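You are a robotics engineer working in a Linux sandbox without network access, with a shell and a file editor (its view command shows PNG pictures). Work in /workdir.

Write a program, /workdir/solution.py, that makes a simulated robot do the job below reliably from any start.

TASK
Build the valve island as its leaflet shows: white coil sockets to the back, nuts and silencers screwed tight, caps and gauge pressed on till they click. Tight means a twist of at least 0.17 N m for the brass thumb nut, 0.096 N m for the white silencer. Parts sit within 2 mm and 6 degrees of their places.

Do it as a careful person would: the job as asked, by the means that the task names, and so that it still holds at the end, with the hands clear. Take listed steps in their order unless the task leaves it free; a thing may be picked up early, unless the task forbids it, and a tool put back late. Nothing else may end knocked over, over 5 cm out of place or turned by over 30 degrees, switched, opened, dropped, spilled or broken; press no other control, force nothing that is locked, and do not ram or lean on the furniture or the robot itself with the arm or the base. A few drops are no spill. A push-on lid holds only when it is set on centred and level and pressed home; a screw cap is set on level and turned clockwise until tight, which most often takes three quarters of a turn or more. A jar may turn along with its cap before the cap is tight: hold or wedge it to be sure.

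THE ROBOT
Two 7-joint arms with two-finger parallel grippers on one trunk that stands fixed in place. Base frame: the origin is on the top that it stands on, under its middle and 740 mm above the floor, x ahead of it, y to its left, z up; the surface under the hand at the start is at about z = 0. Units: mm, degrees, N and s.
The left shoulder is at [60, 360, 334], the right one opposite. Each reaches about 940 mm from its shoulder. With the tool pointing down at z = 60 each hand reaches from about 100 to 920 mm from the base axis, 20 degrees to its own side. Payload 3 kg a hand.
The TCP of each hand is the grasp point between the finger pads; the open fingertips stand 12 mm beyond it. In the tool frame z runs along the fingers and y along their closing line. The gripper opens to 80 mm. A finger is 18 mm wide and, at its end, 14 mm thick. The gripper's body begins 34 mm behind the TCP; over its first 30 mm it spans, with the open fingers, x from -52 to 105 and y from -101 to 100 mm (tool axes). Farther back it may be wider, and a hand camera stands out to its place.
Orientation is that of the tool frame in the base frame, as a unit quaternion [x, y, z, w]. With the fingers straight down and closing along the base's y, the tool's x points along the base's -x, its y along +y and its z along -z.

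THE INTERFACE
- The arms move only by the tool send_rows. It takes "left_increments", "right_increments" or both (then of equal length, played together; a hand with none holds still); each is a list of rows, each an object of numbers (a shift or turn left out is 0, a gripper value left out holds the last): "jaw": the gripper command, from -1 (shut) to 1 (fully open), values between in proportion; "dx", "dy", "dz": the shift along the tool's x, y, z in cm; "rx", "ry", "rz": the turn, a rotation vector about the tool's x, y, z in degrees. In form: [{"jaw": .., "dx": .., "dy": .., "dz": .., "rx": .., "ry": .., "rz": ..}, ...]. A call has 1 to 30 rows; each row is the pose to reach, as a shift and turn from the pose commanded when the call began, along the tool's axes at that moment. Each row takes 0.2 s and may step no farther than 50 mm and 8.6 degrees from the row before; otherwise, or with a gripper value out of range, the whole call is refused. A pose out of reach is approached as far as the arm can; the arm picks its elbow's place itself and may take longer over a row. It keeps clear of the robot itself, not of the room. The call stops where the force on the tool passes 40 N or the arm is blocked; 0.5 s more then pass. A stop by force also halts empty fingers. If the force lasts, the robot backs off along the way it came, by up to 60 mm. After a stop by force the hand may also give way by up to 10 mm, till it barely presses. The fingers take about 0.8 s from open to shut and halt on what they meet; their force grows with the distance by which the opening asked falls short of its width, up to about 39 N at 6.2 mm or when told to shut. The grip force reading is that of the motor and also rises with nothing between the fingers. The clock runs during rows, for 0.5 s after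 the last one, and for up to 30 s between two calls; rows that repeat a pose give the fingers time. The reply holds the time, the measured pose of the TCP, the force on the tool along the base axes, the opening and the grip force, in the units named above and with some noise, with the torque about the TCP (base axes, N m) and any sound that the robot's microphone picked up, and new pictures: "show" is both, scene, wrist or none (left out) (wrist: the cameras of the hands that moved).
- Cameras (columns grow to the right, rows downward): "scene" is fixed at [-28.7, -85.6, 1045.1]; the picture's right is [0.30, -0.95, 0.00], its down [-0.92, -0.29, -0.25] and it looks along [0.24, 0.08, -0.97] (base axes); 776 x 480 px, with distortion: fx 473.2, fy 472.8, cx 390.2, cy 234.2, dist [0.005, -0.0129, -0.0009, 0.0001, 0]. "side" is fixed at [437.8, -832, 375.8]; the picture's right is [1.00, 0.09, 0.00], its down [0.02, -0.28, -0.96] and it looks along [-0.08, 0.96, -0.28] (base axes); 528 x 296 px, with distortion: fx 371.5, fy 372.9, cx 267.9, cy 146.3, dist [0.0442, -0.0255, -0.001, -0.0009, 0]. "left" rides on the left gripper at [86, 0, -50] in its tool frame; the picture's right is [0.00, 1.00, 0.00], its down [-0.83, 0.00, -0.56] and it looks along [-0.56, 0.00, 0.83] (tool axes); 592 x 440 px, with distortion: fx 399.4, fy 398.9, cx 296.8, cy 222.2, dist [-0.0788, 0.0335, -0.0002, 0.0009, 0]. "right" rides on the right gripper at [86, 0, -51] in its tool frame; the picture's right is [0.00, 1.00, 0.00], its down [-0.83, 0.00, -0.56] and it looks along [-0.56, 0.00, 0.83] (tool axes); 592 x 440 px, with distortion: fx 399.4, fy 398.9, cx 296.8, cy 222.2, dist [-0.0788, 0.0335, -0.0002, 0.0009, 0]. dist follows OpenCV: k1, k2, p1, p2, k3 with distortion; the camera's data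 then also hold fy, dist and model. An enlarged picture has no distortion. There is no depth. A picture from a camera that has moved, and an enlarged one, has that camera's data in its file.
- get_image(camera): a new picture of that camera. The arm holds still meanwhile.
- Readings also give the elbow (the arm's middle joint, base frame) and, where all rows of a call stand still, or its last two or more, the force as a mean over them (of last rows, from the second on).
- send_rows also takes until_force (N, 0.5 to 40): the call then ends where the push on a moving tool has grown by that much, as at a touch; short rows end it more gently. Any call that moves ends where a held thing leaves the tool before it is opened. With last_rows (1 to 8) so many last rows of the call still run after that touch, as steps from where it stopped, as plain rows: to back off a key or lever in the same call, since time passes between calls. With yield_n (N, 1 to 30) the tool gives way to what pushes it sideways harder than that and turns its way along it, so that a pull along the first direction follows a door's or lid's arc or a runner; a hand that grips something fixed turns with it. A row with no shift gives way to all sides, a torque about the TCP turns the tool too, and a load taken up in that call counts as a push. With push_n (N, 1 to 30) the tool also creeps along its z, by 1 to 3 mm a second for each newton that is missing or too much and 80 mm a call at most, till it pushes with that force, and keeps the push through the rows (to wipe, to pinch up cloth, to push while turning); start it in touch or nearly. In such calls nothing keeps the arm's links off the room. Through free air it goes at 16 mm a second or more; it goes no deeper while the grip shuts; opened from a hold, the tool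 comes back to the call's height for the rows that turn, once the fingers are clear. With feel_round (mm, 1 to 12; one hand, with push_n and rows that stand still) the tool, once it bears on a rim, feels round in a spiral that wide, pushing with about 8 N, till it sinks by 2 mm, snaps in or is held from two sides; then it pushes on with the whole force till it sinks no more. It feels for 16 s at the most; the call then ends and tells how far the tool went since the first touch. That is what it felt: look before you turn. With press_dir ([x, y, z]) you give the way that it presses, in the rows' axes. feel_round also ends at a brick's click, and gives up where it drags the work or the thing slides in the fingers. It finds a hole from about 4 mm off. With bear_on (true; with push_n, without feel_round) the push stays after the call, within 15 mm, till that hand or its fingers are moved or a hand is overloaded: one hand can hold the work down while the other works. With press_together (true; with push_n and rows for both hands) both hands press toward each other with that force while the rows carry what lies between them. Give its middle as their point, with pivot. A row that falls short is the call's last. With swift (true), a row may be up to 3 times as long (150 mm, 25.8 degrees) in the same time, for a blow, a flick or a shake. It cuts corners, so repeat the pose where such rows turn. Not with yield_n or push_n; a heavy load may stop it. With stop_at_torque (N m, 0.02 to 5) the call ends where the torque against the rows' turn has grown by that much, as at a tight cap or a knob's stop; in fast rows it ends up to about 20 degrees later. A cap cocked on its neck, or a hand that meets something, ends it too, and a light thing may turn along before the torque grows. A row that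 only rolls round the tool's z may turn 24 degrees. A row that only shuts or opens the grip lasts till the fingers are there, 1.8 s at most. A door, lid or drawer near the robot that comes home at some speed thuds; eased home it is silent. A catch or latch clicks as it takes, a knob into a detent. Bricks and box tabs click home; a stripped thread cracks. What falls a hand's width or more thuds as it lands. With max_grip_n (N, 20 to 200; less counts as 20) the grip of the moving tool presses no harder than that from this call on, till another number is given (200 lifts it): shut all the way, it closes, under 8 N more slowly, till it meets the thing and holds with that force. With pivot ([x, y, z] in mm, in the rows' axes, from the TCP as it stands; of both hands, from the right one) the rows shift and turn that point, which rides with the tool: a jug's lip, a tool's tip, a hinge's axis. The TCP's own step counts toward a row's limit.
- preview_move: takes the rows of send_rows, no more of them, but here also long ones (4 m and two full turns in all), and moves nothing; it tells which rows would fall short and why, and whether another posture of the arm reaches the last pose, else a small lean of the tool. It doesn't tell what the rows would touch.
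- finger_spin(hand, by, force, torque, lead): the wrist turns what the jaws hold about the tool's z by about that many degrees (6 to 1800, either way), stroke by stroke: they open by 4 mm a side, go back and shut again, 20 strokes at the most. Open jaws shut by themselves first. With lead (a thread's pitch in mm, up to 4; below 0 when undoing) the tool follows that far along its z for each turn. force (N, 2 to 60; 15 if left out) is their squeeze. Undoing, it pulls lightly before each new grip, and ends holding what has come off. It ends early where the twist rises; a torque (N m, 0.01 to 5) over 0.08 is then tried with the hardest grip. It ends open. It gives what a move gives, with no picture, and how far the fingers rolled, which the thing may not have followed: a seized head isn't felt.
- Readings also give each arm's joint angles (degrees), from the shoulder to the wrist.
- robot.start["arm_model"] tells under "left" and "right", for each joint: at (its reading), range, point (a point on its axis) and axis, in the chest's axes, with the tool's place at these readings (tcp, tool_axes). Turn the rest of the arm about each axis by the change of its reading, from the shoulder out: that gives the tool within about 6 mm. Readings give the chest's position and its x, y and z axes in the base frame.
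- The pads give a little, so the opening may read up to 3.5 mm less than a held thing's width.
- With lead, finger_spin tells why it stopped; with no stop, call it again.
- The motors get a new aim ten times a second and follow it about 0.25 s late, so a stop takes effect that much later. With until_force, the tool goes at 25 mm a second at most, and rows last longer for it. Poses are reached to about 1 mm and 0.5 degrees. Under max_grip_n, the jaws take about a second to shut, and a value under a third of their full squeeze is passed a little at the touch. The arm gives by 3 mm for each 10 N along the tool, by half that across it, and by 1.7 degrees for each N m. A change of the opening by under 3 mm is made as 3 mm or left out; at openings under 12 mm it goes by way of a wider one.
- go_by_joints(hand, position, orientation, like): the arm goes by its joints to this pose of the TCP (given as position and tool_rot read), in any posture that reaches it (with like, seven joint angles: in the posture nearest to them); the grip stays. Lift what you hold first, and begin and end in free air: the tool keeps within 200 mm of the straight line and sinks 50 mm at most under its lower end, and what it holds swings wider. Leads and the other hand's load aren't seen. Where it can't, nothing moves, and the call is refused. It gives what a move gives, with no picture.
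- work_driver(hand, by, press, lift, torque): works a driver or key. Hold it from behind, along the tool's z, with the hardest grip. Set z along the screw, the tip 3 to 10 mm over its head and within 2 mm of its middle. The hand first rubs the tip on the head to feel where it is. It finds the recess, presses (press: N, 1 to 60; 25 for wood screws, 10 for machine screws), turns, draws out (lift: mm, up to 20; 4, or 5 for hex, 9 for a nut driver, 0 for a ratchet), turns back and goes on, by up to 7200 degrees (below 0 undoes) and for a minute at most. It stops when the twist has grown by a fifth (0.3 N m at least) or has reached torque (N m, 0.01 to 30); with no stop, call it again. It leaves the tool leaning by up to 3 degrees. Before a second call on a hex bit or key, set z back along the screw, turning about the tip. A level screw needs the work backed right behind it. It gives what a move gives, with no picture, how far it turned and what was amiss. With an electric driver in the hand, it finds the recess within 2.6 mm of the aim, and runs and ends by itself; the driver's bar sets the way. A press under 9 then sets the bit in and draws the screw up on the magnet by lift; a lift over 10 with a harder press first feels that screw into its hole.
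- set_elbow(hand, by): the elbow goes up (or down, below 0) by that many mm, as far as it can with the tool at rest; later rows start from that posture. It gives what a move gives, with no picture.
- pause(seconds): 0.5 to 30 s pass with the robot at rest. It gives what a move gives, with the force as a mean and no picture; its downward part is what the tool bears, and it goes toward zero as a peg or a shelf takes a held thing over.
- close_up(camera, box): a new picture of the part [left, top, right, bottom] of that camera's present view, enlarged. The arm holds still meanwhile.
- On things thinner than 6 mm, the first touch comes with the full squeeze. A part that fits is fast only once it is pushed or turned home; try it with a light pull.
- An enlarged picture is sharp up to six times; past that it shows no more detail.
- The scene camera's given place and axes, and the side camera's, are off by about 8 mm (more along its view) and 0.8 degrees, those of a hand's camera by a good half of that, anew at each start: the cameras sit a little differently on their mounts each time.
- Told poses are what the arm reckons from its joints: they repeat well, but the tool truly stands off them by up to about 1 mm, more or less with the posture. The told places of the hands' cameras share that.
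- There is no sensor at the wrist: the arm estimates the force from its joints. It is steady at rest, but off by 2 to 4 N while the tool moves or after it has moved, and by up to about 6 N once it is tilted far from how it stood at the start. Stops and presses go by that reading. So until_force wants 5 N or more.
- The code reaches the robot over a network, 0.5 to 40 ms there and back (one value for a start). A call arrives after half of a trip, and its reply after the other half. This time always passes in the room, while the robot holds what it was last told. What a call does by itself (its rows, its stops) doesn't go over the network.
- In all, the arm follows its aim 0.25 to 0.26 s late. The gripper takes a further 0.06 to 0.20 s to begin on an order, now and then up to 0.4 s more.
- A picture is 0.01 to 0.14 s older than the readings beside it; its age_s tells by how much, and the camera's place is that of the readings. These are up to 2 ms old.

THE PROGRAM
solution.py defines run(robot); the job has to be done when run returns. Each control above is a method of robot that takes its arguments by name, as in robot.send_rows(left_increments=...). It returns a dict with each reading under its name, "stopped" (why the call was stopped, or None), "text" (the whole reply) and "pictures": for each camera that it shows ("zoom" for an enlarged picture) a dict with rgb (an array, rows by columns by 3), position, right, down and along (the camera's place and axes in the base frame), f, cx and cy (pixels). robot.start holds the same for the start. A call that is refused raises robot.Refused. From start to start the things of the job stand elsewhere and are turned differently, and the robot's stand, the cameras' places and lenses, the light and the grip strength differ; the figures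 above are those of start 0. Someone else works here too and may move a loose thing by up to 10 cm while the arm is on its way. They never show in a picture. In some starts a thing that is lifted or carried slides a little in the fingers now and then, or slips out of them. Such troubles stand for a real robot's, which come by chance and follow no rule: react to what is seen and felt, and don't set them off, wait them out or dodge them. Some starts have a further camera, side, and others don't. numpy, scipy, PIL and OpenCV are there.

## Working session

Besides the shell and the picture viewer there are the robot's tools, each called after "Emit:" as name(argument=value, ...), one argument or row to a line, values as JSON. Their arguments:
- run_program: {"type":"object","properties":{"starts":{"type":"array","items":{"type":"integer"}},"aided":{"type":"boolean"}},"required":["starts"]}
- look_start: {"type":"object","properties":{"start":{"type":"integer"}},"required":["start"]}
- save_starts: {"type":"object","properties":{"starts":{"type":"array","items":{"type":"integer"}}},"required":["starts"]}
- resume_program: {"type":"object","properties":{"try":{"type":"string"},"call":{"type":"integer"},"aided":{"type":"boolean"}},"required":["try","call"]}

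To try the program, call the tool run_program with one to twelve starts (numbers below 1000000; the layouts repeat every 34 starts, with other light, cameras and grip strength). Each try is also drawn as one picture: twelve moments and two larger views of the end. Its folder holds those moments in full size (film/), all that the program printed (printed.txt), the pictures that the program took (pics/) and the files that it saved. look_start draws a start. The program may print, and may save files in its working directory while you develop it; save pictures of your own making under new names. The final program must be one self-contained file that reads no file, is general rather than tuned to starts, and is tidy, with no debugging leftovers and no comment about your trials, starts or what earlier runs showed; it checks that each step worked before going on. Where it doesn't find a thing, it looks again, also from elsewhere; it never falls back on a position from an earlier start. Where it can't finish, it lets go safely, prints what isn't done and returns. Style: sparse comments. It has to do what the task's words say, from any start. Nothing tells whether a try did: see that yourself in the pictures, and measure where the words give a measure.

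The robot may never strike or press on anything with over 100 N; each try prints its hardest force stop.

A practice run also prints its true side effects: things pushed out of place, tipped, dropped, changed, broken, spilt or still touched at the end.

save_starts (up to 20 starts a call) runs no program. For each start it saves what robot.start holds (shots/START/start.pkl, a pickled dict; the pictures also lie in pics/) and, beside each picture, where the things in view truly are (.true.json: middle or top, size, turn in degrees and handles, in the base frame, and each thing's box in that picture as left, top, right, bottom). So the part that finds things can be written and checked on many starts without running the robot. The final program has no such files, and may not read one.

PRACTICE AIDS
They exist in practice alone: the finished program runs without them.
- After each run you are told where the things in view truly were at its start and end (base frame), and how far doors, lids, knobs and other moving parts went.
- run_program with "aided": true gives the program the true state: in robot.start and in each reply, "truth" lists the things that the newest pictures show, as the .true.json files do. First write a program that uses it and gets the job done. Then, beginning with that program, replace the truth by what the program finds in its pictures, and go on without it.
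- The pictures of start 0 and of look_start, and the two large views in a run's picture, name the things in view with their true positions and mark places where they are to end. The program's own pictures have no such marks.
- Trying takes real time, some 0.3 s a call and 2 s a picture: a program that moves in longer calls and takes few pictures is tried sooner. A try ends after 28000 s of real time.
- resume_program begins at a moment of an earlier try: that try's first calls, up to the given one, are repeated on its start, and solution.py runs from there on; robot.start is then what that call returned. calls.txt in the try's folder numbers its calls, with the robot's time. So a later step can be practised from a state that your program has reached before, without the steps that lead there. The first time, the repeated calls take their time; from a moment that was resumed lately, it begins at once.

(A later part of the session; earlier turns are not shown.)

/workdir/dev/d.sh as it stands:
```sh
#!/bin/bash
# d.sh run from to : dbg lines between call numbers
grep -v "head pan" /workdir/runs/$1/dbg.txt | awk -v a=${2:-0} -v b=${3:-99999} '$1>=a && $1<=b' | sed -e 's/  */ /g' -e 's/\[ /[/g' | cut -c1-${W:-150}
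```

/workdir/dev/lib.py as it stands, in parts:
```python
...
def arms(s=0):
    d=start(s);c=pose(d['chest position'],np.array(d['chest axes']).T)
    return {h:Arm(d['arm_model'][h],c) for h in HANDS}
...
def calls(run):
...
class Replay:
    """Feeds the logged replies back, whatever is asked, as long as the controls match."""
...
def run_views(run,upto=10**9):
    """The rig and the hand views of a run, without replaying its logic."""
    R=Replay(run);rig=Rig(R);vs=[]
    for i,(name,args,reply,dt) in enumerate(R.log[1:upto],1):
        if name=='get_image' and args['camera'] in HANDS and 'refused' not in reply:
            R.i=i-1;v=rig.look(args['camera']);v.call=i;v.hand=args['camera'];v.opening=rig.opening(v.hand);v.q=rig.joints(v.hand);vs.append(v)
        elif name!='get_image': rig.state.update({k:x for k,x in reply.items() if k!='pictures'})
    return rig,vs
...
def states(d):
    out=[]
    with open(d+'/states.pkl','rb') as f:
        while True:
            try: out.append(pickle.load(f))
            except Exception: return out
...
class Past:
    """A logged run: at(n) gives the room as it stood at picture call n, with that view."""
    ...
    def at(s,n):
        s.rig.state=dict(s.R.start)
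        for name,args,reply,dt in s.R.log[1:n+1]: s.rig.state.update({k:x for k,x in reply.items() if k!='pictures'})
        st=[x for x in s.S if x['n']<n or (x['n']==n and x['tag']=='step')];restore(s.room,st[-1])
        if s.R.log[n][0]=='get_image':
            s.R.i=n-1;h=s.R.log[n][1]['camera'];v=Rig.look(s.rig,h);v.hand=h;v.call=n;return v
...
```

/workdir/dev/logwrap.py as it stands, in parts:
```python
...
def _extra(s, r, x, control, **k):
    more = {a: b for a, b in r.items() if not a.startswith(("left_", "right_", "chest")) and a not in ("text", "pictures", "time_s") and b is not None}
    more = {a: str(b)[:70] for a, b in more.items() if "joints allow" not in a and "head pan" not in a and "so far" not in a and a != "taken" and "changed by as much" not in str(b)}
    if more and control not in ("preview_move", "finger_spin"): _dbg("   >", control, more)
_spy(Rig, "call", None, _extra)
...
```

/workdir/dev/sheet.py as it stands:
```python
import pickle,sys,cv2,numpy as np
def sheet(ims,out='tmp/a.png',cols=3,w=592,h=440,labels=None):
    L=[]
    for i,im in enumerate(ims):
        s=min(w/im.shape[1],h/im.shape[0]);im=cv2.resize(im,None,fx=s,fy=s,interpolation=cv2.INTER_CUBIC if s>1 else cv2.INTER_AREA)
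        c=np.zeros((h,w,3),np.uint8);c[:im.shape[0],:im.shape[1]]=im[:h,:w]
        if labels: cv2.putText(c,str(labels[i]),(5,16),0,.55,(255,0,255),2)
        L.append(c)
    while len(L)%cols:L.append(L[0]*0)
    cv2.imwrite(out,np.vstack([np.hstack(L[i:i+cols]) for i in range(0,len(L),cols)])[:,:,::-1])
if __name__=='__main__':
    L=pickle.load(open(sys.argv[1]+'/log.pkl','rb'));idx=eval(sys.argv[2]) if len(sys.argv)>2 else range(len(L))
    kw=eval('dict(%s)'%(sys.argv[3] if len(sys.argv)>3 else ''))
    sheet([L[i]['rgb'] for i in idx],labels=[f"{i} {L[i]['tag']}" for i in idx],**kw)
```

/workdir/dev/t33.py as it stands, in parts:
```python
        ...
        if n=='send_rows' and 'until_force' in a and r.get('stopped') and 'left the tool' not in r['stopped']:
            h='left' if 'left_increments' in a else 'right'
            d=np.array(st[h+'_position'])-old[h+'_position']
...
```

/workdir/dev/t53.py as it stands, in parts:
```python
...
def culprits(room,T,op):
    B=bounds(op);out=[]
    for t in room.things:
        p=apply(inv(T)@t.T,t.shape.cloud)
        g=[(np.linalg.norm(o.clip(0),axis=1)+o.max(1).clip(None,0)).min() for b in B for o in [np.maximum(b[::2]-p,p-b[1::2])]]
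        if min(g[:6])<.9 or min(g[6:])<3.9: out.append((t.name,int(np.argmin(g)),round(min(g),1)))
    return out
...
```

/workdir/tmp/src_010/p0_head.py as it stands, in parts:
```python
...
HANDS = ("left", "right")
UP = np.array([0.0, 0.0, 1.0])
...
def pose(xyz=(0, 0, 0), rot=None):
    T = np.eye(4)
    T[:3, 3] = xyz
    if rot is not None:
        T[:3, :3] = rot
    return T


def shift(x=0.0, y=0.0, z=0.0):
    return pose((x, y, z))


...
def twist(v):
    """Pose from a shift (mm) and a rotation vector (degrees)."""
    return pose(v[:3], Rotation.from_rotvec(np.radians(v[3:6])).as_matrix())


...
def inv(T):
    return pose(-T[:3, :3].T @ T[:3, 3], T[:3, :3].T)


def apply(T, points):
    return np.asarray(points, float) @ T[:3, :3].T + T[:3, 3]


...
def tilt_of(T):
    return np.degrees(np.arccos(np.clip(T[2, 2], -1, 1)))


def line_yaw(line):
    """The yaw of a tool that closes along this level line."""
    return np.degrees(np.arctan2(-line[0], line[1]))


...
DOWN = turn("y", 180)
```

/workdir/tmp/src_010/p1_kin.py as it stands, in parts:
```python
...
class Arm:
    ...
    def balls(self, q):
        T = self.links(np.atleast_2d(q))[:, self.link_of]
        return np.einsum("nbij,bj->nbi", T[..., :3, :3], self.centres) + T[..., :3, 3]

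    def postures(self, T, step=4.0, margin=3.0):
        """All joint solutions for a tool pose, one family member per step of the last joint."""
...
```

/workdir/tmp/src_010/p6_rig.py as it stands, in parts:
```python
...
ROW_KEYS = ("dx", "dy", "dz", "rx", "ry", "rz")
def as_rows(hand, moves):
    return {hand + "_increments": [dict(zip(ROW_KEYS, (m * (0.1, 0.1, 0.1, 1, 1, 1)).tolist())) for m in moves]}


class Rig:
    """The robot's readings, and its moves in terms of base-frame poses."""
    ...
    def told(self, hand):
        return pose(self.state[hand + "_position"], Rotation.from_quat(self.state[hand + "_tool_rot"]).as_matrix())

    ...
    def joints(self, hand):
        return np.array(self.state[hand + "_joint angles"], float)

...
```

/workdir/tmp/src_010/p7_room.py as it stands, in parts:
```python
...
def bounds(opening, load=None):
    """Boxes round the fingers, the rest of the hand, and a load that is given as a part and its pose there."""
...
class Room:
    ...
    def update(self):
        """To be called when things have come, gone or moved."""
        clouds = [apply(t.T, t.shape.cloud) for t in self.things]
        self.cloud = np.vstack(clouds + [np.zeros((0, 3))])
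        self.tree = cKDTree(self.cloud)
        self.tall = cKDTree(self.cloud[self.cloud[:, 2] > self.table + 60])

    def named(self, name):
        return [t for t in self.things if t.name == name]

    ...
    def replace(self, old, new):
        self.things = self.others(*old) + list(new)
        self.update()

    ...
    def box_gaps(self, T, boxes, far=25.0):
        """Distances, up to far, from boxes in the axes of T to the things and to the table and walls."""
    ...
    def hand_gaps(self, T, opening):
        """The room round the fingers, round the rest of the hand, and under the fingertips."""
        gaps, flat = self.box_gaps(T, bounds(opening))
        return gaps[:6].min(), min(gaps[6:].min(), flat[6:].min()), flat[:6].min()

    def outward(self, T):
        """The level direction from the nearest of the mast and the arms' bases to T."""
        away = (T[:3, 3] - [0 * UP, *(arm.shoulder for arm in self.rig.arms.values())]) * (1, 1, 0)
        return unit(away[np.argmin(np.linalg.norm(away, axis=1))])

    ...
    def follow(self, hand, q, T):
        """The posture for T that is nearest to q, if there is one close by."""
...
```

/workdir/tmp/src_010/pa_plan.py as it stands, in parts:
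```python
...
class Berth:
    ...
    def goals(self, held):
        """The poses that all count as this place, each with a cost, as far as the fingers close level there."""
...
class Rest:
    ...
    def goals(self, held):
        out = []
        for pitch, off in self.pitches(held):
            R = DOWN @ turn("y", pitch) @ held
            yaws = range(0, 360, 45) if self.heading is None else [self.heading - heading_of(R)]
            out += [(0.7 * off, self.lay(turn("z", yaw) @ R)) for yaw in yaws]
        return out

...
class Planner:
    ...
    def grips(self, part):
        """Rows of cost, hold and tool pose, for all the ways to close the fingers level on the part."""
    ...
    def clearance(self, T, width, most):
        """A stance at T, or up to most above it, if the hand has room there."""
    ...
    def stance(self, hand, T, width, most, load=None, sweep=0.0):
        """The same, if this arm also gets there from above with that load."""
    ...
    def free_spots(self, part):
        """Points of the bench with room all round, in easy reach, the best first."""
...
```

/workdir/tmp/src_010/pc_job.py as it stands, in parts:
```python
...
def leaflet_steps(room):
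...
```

```bash
cd /workdir/dev; cat > t54.py <<'E'
from lib import *
from t53 import culprits
P=Past('010_start38');P.at(436);room=P.room;room.allows=lambda h,T:True;pl=Planner(room)
b=[s for s in leaflet_steps(room) if s.name=='bar'][0];part=room.named('bar')[0];arm=room.rig.arms['left'];print(arm.limits.T)
for base,hold,T in pl.grips(part):
    if hold[0][0] not in (8,) or abs(tilt_of(T@DOWN))>11: continue
    st=pl.stance('left',T,16,5.)
    held=inv(st.T)@part.T
    for c,goal in b.goals(held):
        G=goal@inv(held);cl=pl.clearance(G,16,3)
        if not cl: continue
        q,c=room.postures('left',G);print(round(line_yaw(G[:3,1])),round(tilt_of(G@DOWN)),q[0].round(),round(c[0]))
        print('  up',[len(room.postures('left',shift(z=z)@G)[0]) for z in (20,45,70,100)],'out',[(len(room.postures('left',H)[0]),room.follow('left',q[0],H) is not None,round(np.min(room.box_gaps(H,bounds(cl.opening,(part,held)))))) for a in (0,45,90) for H in [shift(*a*room.outward(G)+60*UP)@G]])
print([p.round() for p in pl.free_spots(part)])
E
timeout 500 python3 -u t54.py
```

```text
[[-164.  -99. -164.    6. -164.  -33. -209.]
 [ 164.   99.  164.  174.  164.  179.  119.]]
-90 0 [  23.   12.  -49.  158. -148.  -17.   34.] 13
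  up [22, 16, 4, 0] out [(12, False, 25), (0, False, 23), (28, False, 25)]
90 0 [-58.  12.  53. 158. 145. -17. -62.] 13
  up [32, 20, 4, 0] out [(12, False, 25), (0, False, 23), (24, False, 25)]
-90 10 [ -26.   13.   -8.  155. -151.  -21.   28.] 13
  up [15, 8, 0, 0] out [(0, False, 9), (2, False, 3), (32, False, 25)]
-90 10 [ -29.   10.   41.  165.  120.  -19. -200.] 14
  up [22, 16, 7, 0] out [(11, False, 9), (9, False, 3), (18, False, 25)]
90 10 [ 10.   9.  -2. 161. 141. -15. -44.] 13
  up [34, 26, 9, 0] out [(17, True, 9), (11, True, 3), (12, False, 25)]
90 10 [ -26.   13.   -8.  155. -151.  -21. -152.] 13
  up [19, 8, 0, 0] out [(0, False, 9), (2, False, 3), (30, False, 25)]
[]
```

```bash
cd /workdir/dev; W=210 ./d.sh 010_start41 567 700 | grep -v "drift\|confirm" | head -32; echo; grep -n "STEP nut" ../runs/010_start34/dbg.txt; W=170 ./d.sh 010_start34 400 1100 | grep  "plan\|TROUBLE\|STEP" | head -50 | uniq -f1 -c
```

```text
567 verify [-0.33 0.01 0. -0.63 0.47 -0.1 ] 0.63
567 STEP coil t 1067.2
570 denied right [171. -281. 22.] 0
571 denied left [171. -280. 22.] 10
572 denied left [173. -279. 21.] 40
573 denied right [173. -279. 21.] 40
573 plan left at [175. -279. 14.] tilt 0 slant 10 10 w 22 36 lift 0.0 0.0 cost 40.42 to manifold 
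576 TROUBLE go_by_joints was refused: it found no way there; nothing moved
576 declined left [208. -254. 143.] [66. 28. 10. 111. 8. 41. -86.] [23.]
579 TROUBLE go_by_joints was refused: it found no way there; nothing moved
582 TROUBLE the arm cannot go down there
585 denied right [171. -281. 22.] 0
586 denied left [173. -279. 21.] 40
587 denied right [173. -279. 21.] 40
587 plan right at [175. -279. 14.] tilt 0 slant 40 40 w 22 36 lift 0.0 0.0 cost 47.34 to manifold 
592 TROUBLE the arm cannot go down there
593 denied right [171. -281. 22.] 0
597 denied left [173. -279. 21.] 40
597 plan left at [175. -279. 14.] tilt 0 slant 40 40 w 22 36 lift 0.0 0.0 cost 51.43 to manifold 
601 TROUBLE the arm cannot go down there
604 denied right [171. -281. 22.] 0
604 plan right at [175. -279. 14.] tilt 0 slant 0 0 w 22 36 lift 0.0 0.0 cost 56.13 to manifold 
609 TROUBLE the arm cannot go down there
609 STEP cap t 1120.7
625 plan left at [381. -109. 7.] tilt 0 slant 0 0 w 18 32 lift 0.0 0.0 cost 4.63 to manifold 
639 in_hand [0.22 -0.11 0.14 -0.01 -0.2 -0. ] 0.6 op [17.0, 35.5]
642 stop 5.15
642 peck 1.15
643 > send_rows {'heard': 'snap'}
643 # send_rows 22 [-50.47 13.75 77.18] op 17.0 snap
646 verify [0.15 -0.36 0. 0.98 0.08 -0. ] 0.86
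646 STEP cap t 1173.8

96:392 STEP nut t 469.8
112:482 STEP nut t 698.1
290:868 STEP nut t 1134.0
      1 430 plan left at [241. -208. 7.] tilt 0 slant 0 0 w 24.5 38.5 lift 0.0 0.0 cost 10.2 to manifold 
      1 482 STEP nut t 698.1
      1 494 plan left at [139. -216. 7.] tilt 0 slant 0 0 w 24.5 38.5 lift 0.0 0.0 cost 16.27 to manifold 
      1 498 TROUBLE the arm cannot go down there
      1 513 plan left at [139. -216. 7.] tilt 0 slant 0 0 w 24.5 38.5 lift 0.0 0.0 cost 17.48 to manifold 
      1 517 TROUBLE the arm cannot go down there
      1 529 plan right at [139. -216. 7.] tilt 0 slant 0 0 w 24.5 38.5 lift 0.0 0.0 cost 21.77 to manifold 
      1 534 TROUBLE the arm cannot go down there
      1 559 plan right at [139. -216. 7.] tilt 0 slant 0 0 w 24.5 38.5 lift 0.0 0.0 cost 22.44 to manifold 
      1 564 TROUBLE the arm cannot go down there
      1 591 plan left at [139. -216. 7.] tilt 0 slant 0 0 w 24.5 38.5 lift 0.0 0.0 cost 35.84 to manifold 
      1 595 TROUBLE the arm cannot go down there
      1 619 plan left at [139. -216. 7.] tilt 0 slant 0 0 w 24.5 38.5 lift 0.0 0.0 cost 36.65 to manifold 
      1 623 TROUBLE the arm cannot go down there
      1 646 plan right at [139. -216. 7.] tilt 0 slant 0 0 w 24.5 38.5 lift 0.0 0.0 cost 40.65 to manifold 
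      1 651 TROUBLE the arm cannot go down there
      1 671 plan right at [139. -216. 7.] tilt 0 slant 0 0 w 24.5 38.5 lift 0.0 0.0 cost 40.88 to manifold 
      1 676 TROUBLE the arm cannot go down there
      1 694 plan left at [139. -216. 7.] tilt 0 slant 0 0 w 24.5 38.5 lift 0.0 0.0 cost 51.44 to manifold 
      1 701 TROUBLE the hand met something at the nut
      1 722 plan left at [139. -215. 7.] tilt 0 slant 0 0 w 24.5 38.5 lift 0.0 0.0 cost 53.98 to manifold 
      1 726 TROUBLE the arm cannot go down there
      1 745 plan right at [139. -215. 7.] tilt 0 slant 0 0 w 24.5 38.5 lift 0.0 0.0 cost 58.66 to manifold 
      1 750 TROUBLE the arm cannot go down there
      1 768 plan left at [139. -215. 7.] tilt 0 slant 0 0 w 24.5 38.5 lift 0.0 0.0 cost 60.33 to manifold 
      1 772 TROUBLE the arm cannot go down there
      1 821 plan left at [139. -215. 7.] tilt 0 slant 20 20 w 24.5 38.5 lift 2.0 0.0 cost 23.49 to (array([420., 60., -0.]), 0, 0) 
      1 837 plan left at [420. 60. 7.] tilt 0 slant 0 0 w 24.5 38.5 lift 0.0 0.0 cost 3.4 to manifold 
      1 868 STEP nut t 1134.0
      1 868 plan right at [278. 118. 80.] tilt 0 slant 0 0 w 24.5 38.5 lift 0.0 0.0 cost 1.83 to manifold INPLACE
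      1 885 STEP coil t 1190.4
      1 899 plan left at [354. -179. 14.] tilt 0 slant 0 0 w 33 42 lift 0.0 0.0 cost 5.91 to manifold 
      1 918 STEP coil t 1228.2
      1 933 plan left at [156. -101. 14.] tilt 0 slant 0 0 w 33 47 lift 0.0 0.0 cost 6.32 to manifold 
      1 952 STEP coil t 1266.6
      1 967 plan right at [188. -304. 14.] tilt 0 slant 50 50 w 22 36 lift 0.0 0.0 cost 35.52 to manifold 
      1 990 STEP cap t 1312.0
      1 1017 plan left at [288. -224. 7.] tilt 0 slant 0 0 w 18 32 lift 0.0 0.0 cost 6.41 to manifold 
      1 1042 STEP cap t 1370.7
      1 1063 plan left at [203. -60. 7.] tilt 0 slant 0 0 w 18 32 lift 0.0 0.0 cost 7.06 to manifold 
      1 1095 STEP cap t 1426.5
```

```bash
cd /workdir/dev; cat > t55.py <<'E'
from lib import *
run=sys.argv[1];C=calls(run);st=dict(C[0][2]);A=arms(0)
for i,(name,args,r,dt) in enumerate(C[1:],1):
    if int(sys.argv[2])<=i<=int(sys.argv[3]):
        h=args.get('hand') or ('left' if 'left_increments' in args else 'right')
        if name=='preview_move':
            rows=args[h+'_increments'];T=pose(st[h+'_position'],Rotation.from_quat(st[h+'_tool_rot']).as_matrix());G=T@twist(np.array([rows[-1][k] for k in ROW_KEYS])*(10,10,10,1,1,1))
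            print(i,'pre',h,len(rows),G[:3,3].round(),round(line_yaw(G[:3,1])),round(tilt_of(G@DOWN)),r.get('text',r)[:int(sys.argv[4])].replace('\n',' '))
        elif name!='get_image': print(i,name,h,np.round(r.get(h+'_position',[0])),np.round(r.get(h+'_joint angles',[0])),r.get('refused',''),r.get('stopped') or '')
    if 'refused' not in r: st.update(r)
E
python3 t55.py 010_start34 482 534 330 | cut -c1-420
```

```text
483 pre left 1 [ 138. -216.   14.] -90 0 left hand would fall short: row 1 (row 1: the arm would meet the robot's body; short by 298.0 mm and 80.0 degrees; another posture of the arm reaches the last pose)
484 go_by_joints left [333. 141. 234.] [ 157.   54. -117.  157.   52.   67. -200.]  
485 go_by_joints left [360. 179. 170.] [ 118.   30.  -91.  142.   35.   76. -151.]  
486 go_by_joints left [424. 207. 230.] [  75.   11.  -61.  127.   21.   89. -105.]  
487 go_by_joints left [488. 335. 416.] [ 38.  -8. -38. 112.   8. 101. -61.]  
488 go_by_joints left [374. 494. 661.] [  1. -29. -14.  96.  -8. 112. -14.]  
489 go_by_joints left [319. 471. 620.] [ -5. -42.  -9. 112.  -6. 109. -14.]  
490 pre right 1 [ 138. -215.   14.] -90 0 right hand would fall short: row 1 (row 1: the arm would meet the robot's body; short by 337.0 mm and 45.0 degrees; another posture of the arm reaches the last pose)
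491 pre right 1 [ 138. -215.  142.] -90 0 right hand would fall short: row 1 (row 1: the arm would meet the robot's body; short by 217.0 mm and 34.0 degrees; another posture of the arm reaches the last pose)
492 pre left 1 [ 139. -214.   14.] -135 0 every row is in reach
493 pre right 1 [ 138. -215.   14.] -135 0 right hand would fall short: row 1 (row 1: the arm would meet the robot's body; short by 336.0 mm and 66.0 degrees; another posture of the arm reaches the last pose)
494 pre right 1 [ 138. -215.  142.] -135 0 right hand would fall short: row 1 (row 1: the arm would meet the robot's body; short by 225.0 mm and 53.0 degrees; another posture of the arm reaches the last pose)
495 send_rows left [320. 471. 620.] [ -5. -42.  -9. 112.  -6. 109. -14.]  
496 go_by_joints left [482. 110. 418.] [ 33. -13.  -0. 120.  -5.  72. -11.]  
497 go_by_joints left [ 161. -177.  143.] [ 70.  16.   9. 128.  -5.  35.  -7.]  
498 pre left 8 [ 139. -216.   14.] -90 0 left hand would fall short: row 5 (row 5: the arm would meet the other arm; short by 8.0 mm and 0.0 degrees; another posture of the arm reaches the last pose)
499 go_by_joints left [484. 110. 417.] [ 34. -12.  -1. 120.  -6.  72. -10.]  
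500 go_by_joints left [320. 470. 620.] [ -6. -42.  -9. 112.  -6. 109. -14.]  
501 pre right 1 [ 138. -215.   14.] -90 0 right hand would fall short: row 1 (row 1: the arm would meet the robot's body; short by 337.0 mm and 45.0 degrees; another posture of the arm reaches the last pose)
502 pre right 1 [ 138. -215.  142.] -90 0 right hand would fall short: row 1 (row 1: the arm would meet the robot's body; short by 217.0 mm and 34.0 degrees; another posture of the arm reaches the last pose)
503 pre left 1 [ 139. -214.   14.] -150 0 every row is in reach
504 pre right 1 [ 138. -215.   14.] -150 0 right hand would fall short: row 1 (row 1: the arm would meet the robot's body; short by 340.0 mm and 75.0 degrees; another posture of the arm reaches the last pose)
505 pre right 1 [ 138. -215.  142.] -150 0 right hand would fall short: row 1 (row 1: joint 4, 7 at its end (1 is at the shoulder); short by 223.0 mm and 58.0 degrees; another posture of the arm reaches the last pose)
506 pre left 1 [ 139. -214.   14.] -135 0 every row is in reach
507 pre right 1 [ 138. -215.   14.] -135 0 right hand would fall short: row 1 (row 1: the arm would meet the robot's body; short by 336.0 mm and 66.0 degrees; another posture of the arm reaches the last pose)
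508 pre right 1 [ 138. -215.  142.] -135 0 right hand would fall short: row 1 (row 1: the arm would meet the robot's body; short by 225.0 mm and 53.0 degrees; another posture of the arm reaches the last pose)
509 pre left 1 [ 139. -214.   14.] -120 0 every row is in reach
510 pre right 1 [ 138. -215.   14.] -120 0 right hand would fall short: row 1 (row 1: joint 2, 4 at its end (1 is at the shoulder); short by 329.0 mm and 58.0 degrees; another posture of the arm reaches the last pose)
511 pre right 1 [ 138. -215.  142.] -120 0 right hand would fall short: row 1 (row 1: the arm would meet the robot's body; short by 225.0 mm and 47.0 degrees; another posture of the arm reaches the last pose)
512 pre right 1 [ 138. -215.   14.] -105 0 right hand would fall short: row 1 (row 1: the arm would meet the robot's body; short by 332.0 mm and 51.0 degrees; another posture of the arm reaches the last pose)
513 pre right 1 [ 138. -215.  142.] -105 0 right hand would fall short: row 1 (row 1: the arm would meet the robot's body; short by 228.0 mm and 42.0 degrees; another posture of the arm reaches the last pose)
514 send_rows left [319. 471. 621.] [ -6. -42.  -9. 112.  -6. 109. -14.]  
515 go_by_joints left [479. 103. 417.] [ 37. -12.  -4. 120.  -3.  73. -35.]  
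516 go_by_joints left [ 160. -176.  142.] [ 81.  16.  -1. 128.   0.  36. -56.]  
517 pre left 8 [ 139. -216.   14.] -135 0 left hand would fall short: row 5 (row 5: the arm would meet the other arm; short by 6.0 mm and 0.0 degrees; another posture of the arm reaches the last pose)
518 go_by_joints left [478. 103. 417.] [ 38. -13.  -6. 120.  -3.  72. -35.]  
519 go_by_joints left [319. 471. 621.] [ -5. -42.  -9. 112.  -6. 109. -14.]  
520 pre right 1 [ 138. -215.   14.] -90 0 right hand would fall short: row 1 (row 1: the arm would meet the robot's body; short by 337.0 mm and 45.0 degrees; another posture of the arm reaches the last pose)
521 pre right 1 [ 138. -215.  142.] -90 0 right hand would fall short: row 1 (row 1: the arm would meet the robot's body; short by 217.0 mm and 34.0 degrees; another posture of the arm reaches the last pose)
522 pre right 1 [ 138. -215.   14.] -150 0 right hand would fall short: row 1 (row 1: the arm would meet the robot's body; short by 340.0 mm and 75.0 degrees; another posture of the arm reaches the last pose)
523 pre right 1 [ 138. -215.  142.] -150 0 right hand would fall short: row 1 (row 1: joint 4, 7 at its end (1 is at the shoulder); short by 223.0 mm and 58.0 degrees; another posture of the arm reaches the last pose)
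524 pre right 1 [ 138. -215.   14.] -135 0 right hand would fall short: row 1 (row 1: the arm would meet the robot's body; short by 336.0 mm and 66.0 degrees; another posture of the arm reaches the last pose)
525 pre right 1 [ 138. -215.  142.] -135 0 right hand would fall short: row 1 (row 1: the arm would meet the robot's body; short by 225.0 mm and 53.0 degrees; another posture of the arm reaches the last pose)
526 pre right 1 [ 138. -215.   14.] -120 0 right hand would fall short: row 1 (row 1: joint 2, 4 at its end (1 is at the shoulder); short by 329.0 mm and 58.0 degrees; another posture of the arm reaches the last pose)
527 pre right 1 [ 138. -215.  142.] -120 0 right hand would fall short: row 1 (row 1: the arm would meet the robot's body; short by 225.0 mm and 47.0 degrees; another posture of the arm reaches the last pose)
528 pre right 1 [ 138. -215.   14.] -105 0 right hand would fall short: row 1 (row 1: the arm would meet the robot's body; short by 332.0 mm and 51.0 degrees; another posture of the arm reaches the last pose)
529 pre right 1 [ 138. -215.  142.] -105 0 right hand would fall short: row 1 (row 1: the arm would meet the robot's body; short by 228.0 mm and 42.0 degrees; another posture of the arm reaches the last pose)
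530 send_rows right [ 320. -470.  620.] [ -5. -42.  -9. 112.  -6. 109. -14.]  
531 go_by_joints right [ 518. -417.  578.] [  2. -33.   6. 131. -57.  64. -28.]  
532 go_by_joints right [ 479. -109.  358.] [  12.  -24.   19.  149. -110.   19.  -42.]  
533 go_by_joints right [ 139. -215.  141.] [  18.  -16.   34.  168. -160.  -27.  -57.]  
534 pre right 8 [ 140. -215.   13.] -90 0 right hand would fall short: row 3, 4, 5, 6, 7, 8 (row 3: the arm would meet the robot's body; short by 18.0 mm and 0.0 degrees; another posture of the arm reaches the last pose)
```

```bash
cd /workdir/dev; python3 t55.py 010_start41 567 612 330 | sed -e 's/ hand would fall short//' -e 's/another posture of the arm reaches the last pose/AP/' -e 's/the arm would meet/meet/' | cut -c1-260;  python3 t55.py 010_start34 953 978 330 | sed -e 's/ hand would fall short//' -e 's/another posture of the arm reaches the last pose/AP/' -e 's/the arm would meet/meet/' | cut -c1-260 | tail -14
```

```text
568 go_by_joints left [489. 194. 412.] [ 27. -18.  -5. 126.  -3.  72. -22.]  
569 go_by_joints left [320. 470. 621.] [ -5. -42.  -9. 112.  -6. 109. -14.]  
570 pre right 1 [ 171. -282.   21.] -154 0 right: row 1 (row 1: meet the robot's body; short by 303.0 mm and 72.0 degrees; no clear posture reaches the last pose from here; it does with the tool turned by [-28.0, 10.0, 0.0] degrees about the base axes)
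571 pre left 1 [ 172. -280.   23.] -154 10 left: row 1 (row 1: meet the robot's body; short by 21.0 mm and 3.0 degrees; no clear posture reaches the last pose from here; it does with the tool turned by [-14.0, 5.0, 2.0] degrees about the base axes)
572 pre left 1 [ 173. -279.   22.] 26 40 left: row 1 (row 1: meet the robot's body; short by 15.0 mm and 1.0 degrees; no clear posture reaches the last pose from here; it does with the tool turned by [-12.0, 6.0, 7.0] degrees about the base axes)
573 pre right 1 [ 173. -281.   20.] 26 40 right: row 1 (row 1: meet the robot's body; short by 40.0 mm and 3.0 degrees; no clear posture reaches the last pose from here; it does with the tool turned by [-12.0, 6.0, 7.0] degrees about the base axes)
574 send_rows left [321. 470. 621.] [ -5. -42.  -9. 112.  -6. 109. -14.]  
575 go_by_joints left [513.  89. 437.] [ 29.  -7.   2. 111.   1.  75. -50.]  
576 go_by_joints left [0] [0] it found no way there; nothing moved 
577 go_by_joints left [513.  89. 528.] [ 28.  -6.   2.  96.   1.  88. -50.]  
578 go_by_joints left [ 208. -254.  235.] [ 67.  19.   8. 108.   9.  51. -86.]  
579 go_by_joints left [0] [0] it found no way there; nothing moved 
580 pre left 5 [ 207. -254.  144.] -154 10 every row is in reach
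581 send_rows left [ 206. -254.  143.] [ 61.  28.  15. 111.   5.  40. -84.]  
582 pre left 8 [ 171. -281.   22.] -154 10 left: row 4, 5, 6, 7, 8 (row 4: meet the robot's body; short by 8.0 mm and 0.0 degrees; no clear posture reaches the last pose from here; it does with the tool turned by [-7.0, 13.0, 0.0] degrees about the base axes)
583 go_by_joints left [514.  91. 434.] [ 29.  -7.   2. 111.  -1.  75. -49.]  
584 go_by_joints left [320. 470. 621.] [ -5. -42.  -9. 112.  -6. 109. -14.]  
585 pre right 1 [ 171. -282.   21.] -154 0 right: row 1 (row 1: meet the robot's body; short by 303.0 mm and 73.0 degrees; no clear posture reaches the last pose from here; it does with the tool turned by [-28.0, 10.0, 0.0] degrees about the base axes)
586 pre left 1 [ 173. -279.   22.] 26 40 left: row 1 (row 1: meet the robot's body; short by 17.0 mm and 1.0 degrees; no clear posture reaches the last pose from here; it does with the tool turned by [-12.0, 6.0, 7.0] degrees about the base axes)
587 pre right 1 [ 173. -281.   20.] 26 40 right: row 1 (row 1: meet the robot's body; short by 40.0 mm and 3.0 degrees; no clear posture reaches the last pose from here; it does with the tool turned by [-12.0, 6.0, 7.0] degrees about the base axes)
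588 send_rows right [ 320. -470.  620.] [ -6. -42.  -9. 112.  -6. 109. -14.]  
589 go_by_joints right [ 366. -478.  290.] [-25.   3.  19. 128. -23. 109.  12.]  
590 go_by_joints right [ 233. -394.  110.] [-50.  44.  54. 145. -38. 108.  35.]  
591 go_by_joints right [ 210. -254.  145.] [-78.  87.  90. 161. -55. 108.  62.]  
592 pre right 8 [ 174. -280.   20.] 26 40 right: row 6, 7, 8 (row 6: meet the robot's body; short by 8.0 mm and 0.0 degrees; no clear posture reaches the last pose from here; it does with the tool turned by [-12.0, 6.0, 7.0] degrees about the base axes)
593 pre right 1 [ 171. -281.   21.] -154 0 right: row 1 (row 1: meet the robot's body; short by 83.0 mm and 113.0 degrees; no clear posture reaches the last pose from here; it does with the tool turned by [-28.0, 10.0, 0.0] degrees about the base axes)
594 go_by_joints right [ 239. -394.  113.] [-50.  41.  54. 145. -38. 106.  34.]  
595 go_by_joints right [ 370. -475.  296.] [-28.   1.  23. 128. -22. 108.  11.]  
596 go_by_joints right [ 320. -470.  620.] [ -6. -42.  -9. 112.  -6. 109. -14.]  
597 pre left 1 [ 173. -279.   22.] 26 40 left: row 1 (row 1: meet the robot's body; short by 14.0 mm and 1.0 degrees; no clear posture reaches the last pose from here; it does with the tool turned by [-12.0, 6.0, 7.0] degrees about the base axes)
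598 send_rows left [320. 470. 621.] [ -5. -42.  -9. 112.  -6. 109. -14.]  
599 go_by_joints left [498.  66. 420.] [ 18.  -5.  10. 111.  16.  77.  25.]  
600 go_by_joints left [ 209. -253.  145.] [ 45.  32.  26. 110.  39.  45.  64.]  
601 pre left 8 [ 173. -280.   22.] 26 40 left: row 7, 8 (row 7: meet the robot's body; short by 17.0 mm and 0.0 degrees; no clear posture reaches the last pose from here; it does with the tool turned by [-12.0, 6.0, 7.0] degrees about the base axes)
602 go_by_joints left [497.  65. 421.] [ 19.  -5.  10. 111.  16.  77.  25.]  
603 go_by_joints left [320. 470. 622.] [ -5. -41.  -9. 112.  -6. 109. -14.]  
604 pre right 1 [ 171. -282.   21.] -154 0 right: row 1 (row 1: meet the robot's body; short by 303.0 mm and 72.0 degrees; no clear posture reaches the last pose from here; it does with the tool turned by [-13.0, 27.0, 0.0] degrees about the base axes)
605 send_rows right [ 320. -470.  620.] [ -6. -42.  -9. 112.  -6. 109. -14.]  
606 go_by_joints right [ 508. -478.  582.] [ -9. -32.   8. 130. -57.  64. -16.]  
607 go_by_joints right [ 543. -242.  357.] [ -10.  -23.   24.  148. -108.   19.  -18.]  
608 go_by_joints right [ 207. -255.  141.] [ -16.  -14.   42.  166. -158.  -27.  -21.]  
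609 pre right 8 [ 170. -281.   21.] -154 0 right: row 2, 3, 4, 5, 6, 7, 8 (row 2: meet the robot's body; short by 8.0 mm and 0.0 degrees; no clear posture reaches the last pose from here; it does with the tool turned by [-28.0, 10.0, 0.0] degrees about the bas
610 go_by_joints right [ 544. -246.  357.] [ -11.  -23.   24.  148. -108.   19.  -19.]  
611 go_by_joints right [ 506. -480.  582.] [ -9. -33.   8. 130. -56.  63. -17.]  
612 go_by_joints right [ 320. -470.  619.] [ -6. -42.  -9. 112.  -6. 109. -14.]  
964 pre left 1 [ 187. -302.   21.] -21 40 left: row 1 (row 1: meet the robot's body; short by 8.0 mm and 0.0 degrees; no clear posture reaches the last pose from here; it does with the tool turned by [-11.0, 4.0, 10.0] degrees about the base axes)
965 pre right 1 [ 186. -303.   21.] -21 40 right: row 1 (row 1: meet the robot's body; short by 142.0 mm and 10.0 degrees; no clear posture reaches the last pose from here; it does with the tool turned by [-11.0, 4.0, 10.0] degrees about the base axes)
966 pre left 1 [ 187. -302.   20.] -21 50 every row is in reach
967 pre right 1 [ 186. -303.   20.] -21 50 every row is in reach
968 send_rows right [ 320. -470.  620.] [ -5. -42.  -9. 112.  -6. 109. -14.]  
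969 go_by_joints right [ 320. -469.  660.] [ -5. -38.  -9. 103.  -6. 114. -14.]  
970 go_by_joints right [ 382. -510.  307.] [-32.   2.  18. 123. -17. 108.  16.]  
971 go_by_joints right [ 240. -412.  116.] [-70.  39.  55. 143. -26. 100.  44.]  
972 go_by_joints right [ 228. -285.  184.] [-108.   79.   92.  163.  -37.   94.   74.]  
973 go_by_joints right [ 228. -286.  144.] [-106.   80.   83.  162.  -45.   92.   74.]  
974 pre right 8 [ 187. -304.   20.] -21 50 every row is in reach
975 send_rows right [ 208. -312.   85.] [-109.   77.   72.  163.  -56.   90.   67.]  
977 send_rows right [ 186. -304.   20.] [-108.   84.   57.  161.  -72.   90.   69.]  
978 send_rows right [ 186. -304.   20.] [-108.   84.   57.  161.  -72.   90.   69.]  
```

```bash
cd /workdir/dev; cat > t54.py <<'E'
from lib import *
from t53 import culprits
P=Past('010_start41');P.at(567);room=P.room;room.allows=lambda h,T:True;pl=Planner(room)
part=[t for t in room.named('coil') if not t.fitted][0]
for base,hold,T in pl.grips(part):
    if round(line_yaw(T[:3,1]))!=26 or T[0,2]>-.3: continue
    cl=pl.clearance(T,hold[2],5)
    print(round(tilt_of(T@DOWN)),hold[2],np.round(room.hand_gaps(shift(z=5)@T,27),1),culprits(room,shift(z=5)@T,27),cl and (cl.lift,[(len(room.postures(h,cl.T)[0]),bool(pl.stance(h,T,hold[2],5.))) for h in HANDS]))
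E
timeout 500 python3 -u t54.py;  W=200 ./d.sh 010_start46 0 2000 | grep -A400 "STEP green" | grep -v "drift\|confirm\|denied" | head -50 | cut -c1-190
```

```text
20 22 [ 2.5 25.  12.4] [] (np.float64(0.0), [(0, False), (0, False)])
30 22 [ 2.5 25.  11.6] [] (np.float64(0.0), [(0, False), (0, False)])
40 22 [ 2.5 19.6 11.1] [] (np.float64(0.0), [(19, True), (26, True)])
50 22 [ 2.5  3.1 11. ] [('nut', 12, np.float64(3.1))] None
60 22 [ 2.5 -6.8 11.2] [('manifold', 8, np.float64(-4.0)), ('bar', 13, np.float64(-5.3)), ('nut', 13, np.float64(-6.8))] None
70 22 [  2.5 -10.3  11.8] [('manifold', 12, np.float64(-10.3)), ('green valve', 13, np.float64(-0.7)), ('bar', 13, np.float64(-8.2)), ('nut', 13, np.float64(-5.3))] None
375 STEP green valve t 392.2
416 plan right at [-36. 213. 35.] tilt 0 slant 20 20 w 9 23 lift 0.0 0.0 cost 28.9 to manifold 
417 TROUBLE there is no free way for the arm
491 plan right at [-36. 213. 35.] tilt 0 slant 30 30 w 9 23 lift 0.0 0.0 cost 36.98 to manifold 
492 TROUBLE there is no free way for the arm
560 plan left at [-36. 213. 35.] tilt 0 slant 30 30 w 9 23 lift 0.0 0.0 cost 38.33 to manifold 
563 > go_by_joints {'stopped': 'stopped (left hand): the arm was blocked (hand on something outside); ', 'the left wrist leant on something, up to 69 N': '', 'stopped (left hand)': 'the arm 
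563 TROUBLE the arm was stopped on its way
653 plan left at [-36. 213. 35.] tilt 0 slant 40 40 w 9 23 lift 0.0 0.0 cost 43.55 to manifold 
656 > go_by_joints {'stopped': 'stopped (left hand): the force on the tool passed its limit at 40 N (t', 'the left wrist leant on something, up to 64 N': '', 'stopped (left hand)': 'the forc
656 TROUBLE the arm was stopped on its way
657 > go_by_joints {'stopped': 'stopped (left hand): the arm was blocked (hand on something outside); ', 'the left wrist leant on something, up to 50 N': '', 'stopped (left hand)': 'the arm 
657 TROUBLE the arm was stopped on its way
751 plan right at [-36. 213. 35.] tilt 0 slant 20 20 w 9 23 lift 0.0 0.0 cost 49.23 to manifold 
755 TROUBLE go_by_joints was refused: it found no way there; nothing moved
755 declined right [-61. 188. 145.] [44. 28. 54. 132. -66. 21. 52.] [42.]
758 TROUBLE go_by_joints was refused: it found no way there; nothing moved
758 declined right [-61. 188. 145.] [44. 28. 54. 132. -66. 21. 52.] [42.]
759 TROUBLE go_by_joints was refused: it found no way there; nothing moved
759 declined right [355. -355. 640.] [2. -55. -11. 128. 24. 84. 50.] [228.]
763 TROUBLE go_by_joints was refused: it found no way there; nothing moved
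763 declined right [-61. 188. 145.] [44. 28. 54. 132. -66. 21. 52.] [42.]
767 TROUBLE go_by_joints was refused: it found no way there; nothing moved
767 declined right [-61. 188. 145.] [44. 28. 54. 132. -66. 21. 52.] [42.]
767 TROUBLE the robot declines all ways for the arm
861 plan left at [-36. 213. 35.] tilt 0 slant 30 30 w 9 23 lift 0.0 0.0 cost 51.86 to manifold 
864 > go_by_joints {'stopped': 'stopped (left hand): the arm was blocked (hand on something outside); ', 'the left wrist leant on something, up to 52 N': '', 'stopped (left hand)': 'the arm 
864 TROUBLE the arm was stopped on its way
957 plan right at [-36. 213. 35.] tilt 0 slant 30 30 w 9 23 lift 0.0 0.0 cost 55.19 to manifold 
958 TROUBLE there is no free way for the arm
1046 plan right at [-36. 213. 35.] tilt 0 slant 20 20 w 9 23 lift 0.0 0.0 cost 56.35 to manifold 
1047 TROUBLE there is no free way for the arm
1147 plan right at [-36. 213. 35.] tilt 0 slant 30 30 w 9 23 lift 0.0 0.0 cost 68.17 to manifold 
1154 TROUBLE the green valve is not where it was
1155 search green valve [-36.29 212.54 34.72]
1155 TROUBLE there is no free way for the arm
1155 TROUBLE there is no free way for the arm
1155 TROUBLE there is no free way for the arm
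1155 TROUBLE there is no free way for the arm
1155 inspect [-36. 213. 15.] None
1159 changes [484. 362. 12.] [294. 451. 12.]
1162 inspect [484. 362. 12.] None
1164 inspect [294. 451. 12.] None
1197 found None
1197 search green valve
1199 changes [487. 360. 12.] [294. 451. 12.]
1201 inspect [487. 360. 12.] None
1203 inspect [294. 451. 12.] None
1231 TROUBLE there is no free way for the arm
1238 TROUBLE go_by_joints was refused: it found no way there; nothing moved
```

```bash
cd /workdir/dev; python3 t55.py 010_start46 560 566 330 | cut -c1-330;python3 t55.py 010_start46 653 658 330 | cut -c1-330; python3 - <<'E'
from lib import *
C=calls('010_start46');print(C[563][2]['text'][:900]); print(np.round(C[0][2]['pictures']['scene']['position']))
E
ls ../runs/010_start46/film
```

```text
560 pre left 1 [-32. 224.  48.] -51 70 left hand would fall short: row 1 (row 1: the arm would meet the robot's body; short by 377.0 mm and 45.0 degrees; no clear posture reaches the last pose from here)
561 send_rows left [320. 470. 620.] [ -6. -42.  -9. 112.  -6. 109. -14.]  
562 go_by_joints left [256. 660. 497.] [ -1. -35. -46. 115.  -6. 107. -18.]  
563 go_by_joints left [231. 676. 463.] [ -0. -36. -52. 117.  -6. 107. -18.]  stopped (left hand): the arm was blocked (hand on something outside); the commanded pose is now the measured one
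564 go_by_joints left [320. 470. 620.] [ -5. -42.  -9. 112.  -6. 109. -14.]  
565 pre right 1 [-35. 226.  51.] 53 0 right hand would fall short: row 1 (row 1: the arm would meet the robot's body; short by 263.0 mm and 14.0 degrees; no clear posture reaches the last pose from here; it does with the tool turned by [18.0, 24.0, 0.0] degrees about the base axes)
566 pre right 1 [-35. 226.  51.] 68 0 right hand would fall short: row 1 (row 1: the arm would meet the robot's body; short by 238.0 mm and 17.0 degrees; no clear posture reaches the last pose from here; it does with the tool turned by [27.0, 12.0, 0.0] degrees about the base axes)
653 pre left 1 [-32. 224.  48.] -51 70 left hand would fall short: row 1 (row 1: the arm would meet the robot's body; short by 350.0 mm and 42.0 degrees; no clear posture reaches the last pose from here; it does with the tool turned by [12.0, 9.0, 0.0] degrees about the base axes)
654 send_rows left [320. 471. 620.] [ -5. -42.  -9. 112.  -6. 109. -14.]  
655 go_by_joints left [256. 660. 497.] [  2. -36. -47. 115.  -7. 108. -15.]  
656 go_by_joints left [233. 687. 462.] [  3. -35. -55. 115.  -6. 107. -16.]  stopped (left hand): the force on the tool passed its limit at 40 N (the readings are from after the stop); the commanded pose is now the measured one
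657 go_by_joints left [233. 687. 463.] [  3. -35. -55. 115.  -6. 107. -16.]  stopped (left hand): the arm was blocked (hand on something outside); the commanded pose is now the measured one
658 go_by_joints left [320. 470. 621.] [ -5. -42.  -9. 112.  -6. 109. -14.]  
time_s: 429.9
left_position: [231.0, 675.9, 462.8]
left_tool_rot: [-0.207, 0.945, -0.248, -0.049]
left_wrist_force: [2.3, 1.4, -0.6]
left_wrist_torque: [-0.09, 0.23, -0.07]
left_opening: 22.4
left_gripper_force: 0.0
left_joint angles: [-0.1, -35.8, -52.3, 117.4, -6.0, 106.8, -17.5]
left_elbow: [-84.0, 425.0, 620.2]
right_position: [319.5, -469.6, 620.3]
right_tool_rot: [0.0, 1.0, 0.001, -0.003]
right_wrist_force: [0.5, -0.3, 0.0]
right_wrist_torque: [0.15, 0.03, -0.08]
right_opening: 22.4
right_gripper_force: 0.0
right_joint angles: [-5.6, -41.4, -8.7, 111.9, -6.0, 109.4, -14.1]
right_elbow: [-88.1, -358.0, 624.9]
the left wrist leant on something, up to 69 N
chest position: [-0.0, -0.1, 334.0]
chest axes: [[1.0, 0.0, 0.0], [0.0, 1.0, 0.0], [0.0, 0.0, 1.0]]
hardest press of base, trunk or arm so far: 66 N
stops so far: 1
stopped (left hand): the arm was blocked (hand on something outside
[ -92.   80. 1076.]
00_0s.png
01_40s.png
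02_114s.png
03_162s.png
04_254s.png
05_355s.png
06_541s.png
07_711s.png
08_875s.png
09_1030s.png
10_1275s.png
11_1490s.png
```

View /workdir/runs/010_start46/film.png

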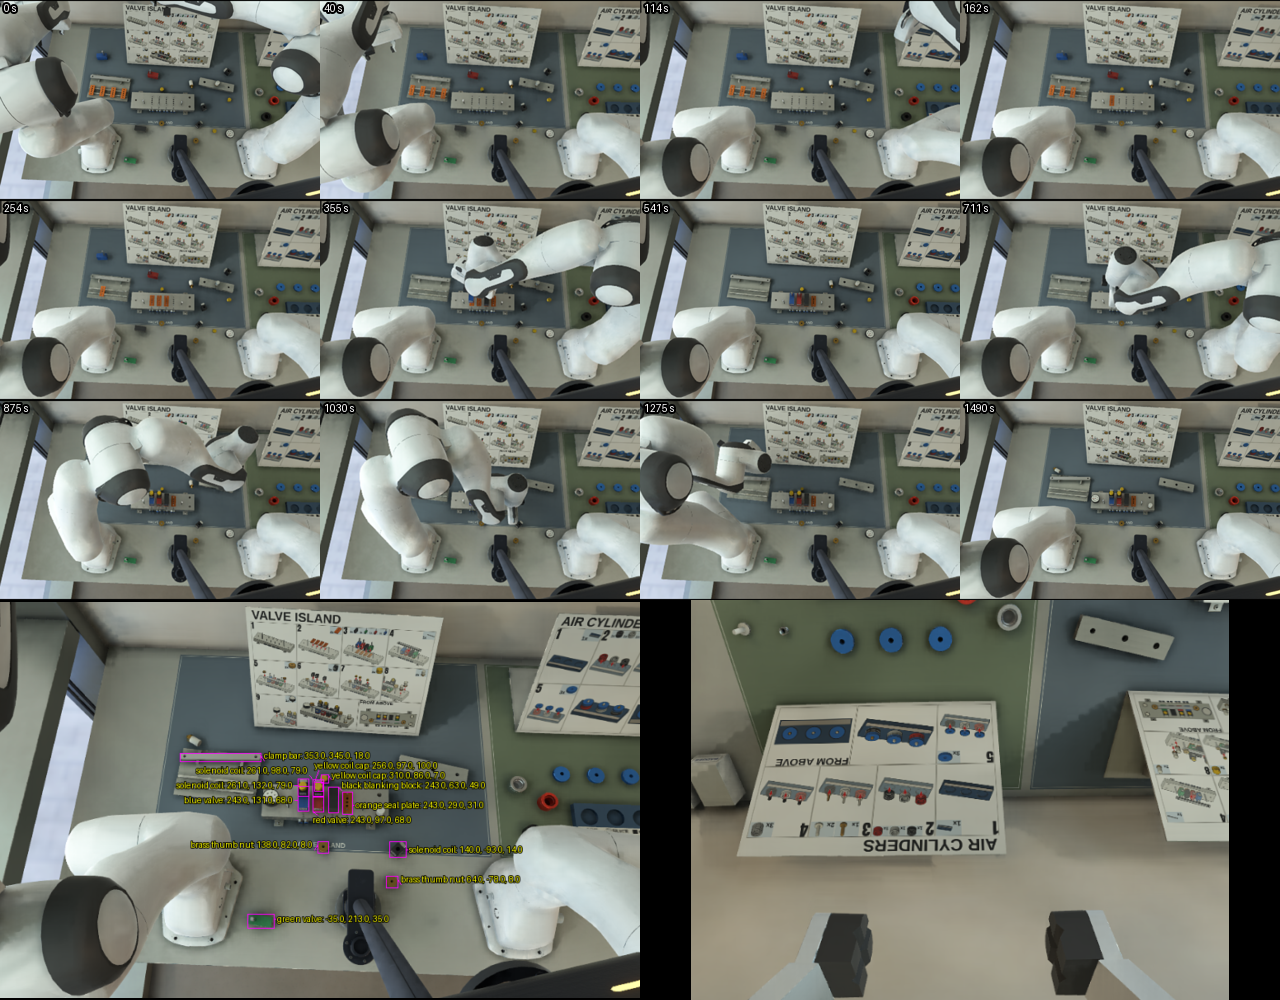

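```bash
cd /workdir/dev; cat > t56.py <<'E'
from lib import *
import re
for run in sorted(os.path.basename(d) for d in glob.glob('/workdir/runs/010_*')):
    C=calls(run);S=states(f'/workdir/runs/{run}');I=S[-1]['island'];A=Rig(Replay(run)).arms;low=0
    for i,(name,args,r,dt) in enumerate(C[1:],1):
        if 'left_joint angles' in r:
            b=apply(inv(I),A['left'].balls(np.array(r['left_joint angles']))[0]);low=min(low,(b[:,0]-A['left'].radii).min())
        k=[x for x in r if 'leant' in x or 'pressed on' in x or 'struck' in x]
        if k or 'limit' in (r.get('stopped') or '') or 'blocked' in (r.get('stopped') or ''):
            h=args.get('hand') or ('left' if 'left_increments' in args else 'right')
            b=apply(inv(I),A[h].balls(np.array(r[h+'_joint angles']))[0]);j=np.argmin(b[:,0]-A[h].radii)
            print(run,i,name,h,k,(r['stopped'] or '')[:70],'tcp',apply(inv(I),r[h+'_position']).round(),'min u',(b[j]-(A[h].radii[j],0,0)).round(),'max v',(b[:,1]+A[h].radii).max().round())
    print(run,'island',I[:2,3].round(),'lowest u',round(low))
E
timeout 500 python3 -u t56.py
```

```text
010_start34 island [293.  29.] lowest u -623
010_start35 159 send_rows right ['the right forearm leant on something, up to 27 N'] stopped in row 2 (right hand): the arm was blocked; the commanded pose tcp [-380.  -26.  105.] min u [-487.  -44.  173.] max v 82.0
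010_start35 161 send_rows right ['the right forearm leant on something, up to 7 N'] stopped in row 3 (left hand): the arm was blocked (arm near the other  tcp [-379.  -29.   99.] min u [-486.  -49.  166.] max v 80.0
010_start35 island [293.  30.] lowest u -598
010_start36 island [293. 130.] lowest u -643
010_start37 island [293.  30.] lowest u -603
010_start38 island [293. 430.] lowest u -585
010_start40 island [293.  30.] lowest u -572
010_start41 island [293. -70.] lowest u -649
010_start43 507 send_rows left [] stopped in row 15 (left hand): the force on the tool passed its limit  tcp [-87. -14.  73.] min u [-557. -240.  305.] max v 85.0
010_start43 508 send_rows left [] stopped in row 1 (left hand): the force on the tool passed its limit a tcp [-87. -15.  73.] min u [-557. -240.  305.] max v 85.0
010_start43 1315 go_by_joints right [] stopped (right hand): the force on the tool passed its limit at 40 N ( tcp [324. 335. 257.] min u [ 164. -218.  306.] max v 444.0
010_start43 island [292. -69.] lowest u -674
010_start46 563 go_by_joints left ['the left wrist leant on something, up to 69 N'] stopped (left hand): the arm was blocked (hand on something outside);  tcp [-596.  -10.  433.] min u [-764.  -12.  646.] max v 55.0
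010_start46 656 go_by_joints left ['the left wrist leant on something, up to 64 N'] stopped (left hand): the force on the tool passed its limit at 40 N (t tcp [-607.   -8.  433.] min u [-776.  -10.  646.] max v 60.0
010_start46 657 go_by_joints left ['the left wrist leant on something, up to 50 N'] stopped (left hand): the arm was blocked (hand on something outside);  tcp [-607.   -8.  433.] min u [-776.   -9.  646.] max v 60.0
010_start46 864 go_by_joints left ['the left wrist leant on something, up to 52 N'] stopped (left hand): the arm was blocked (hand on something outside);  tcp [-597.   -8.  433.] min u [-764.  -10.  646.] max v 50.0
010_start46 island [242.  81.] lowest u -776
010_start50 island [293. 130.] lowest u -660
010_start51 island [292. 130.] lowest u -621
010_start61 island [293.  30.] lowest u -595
```

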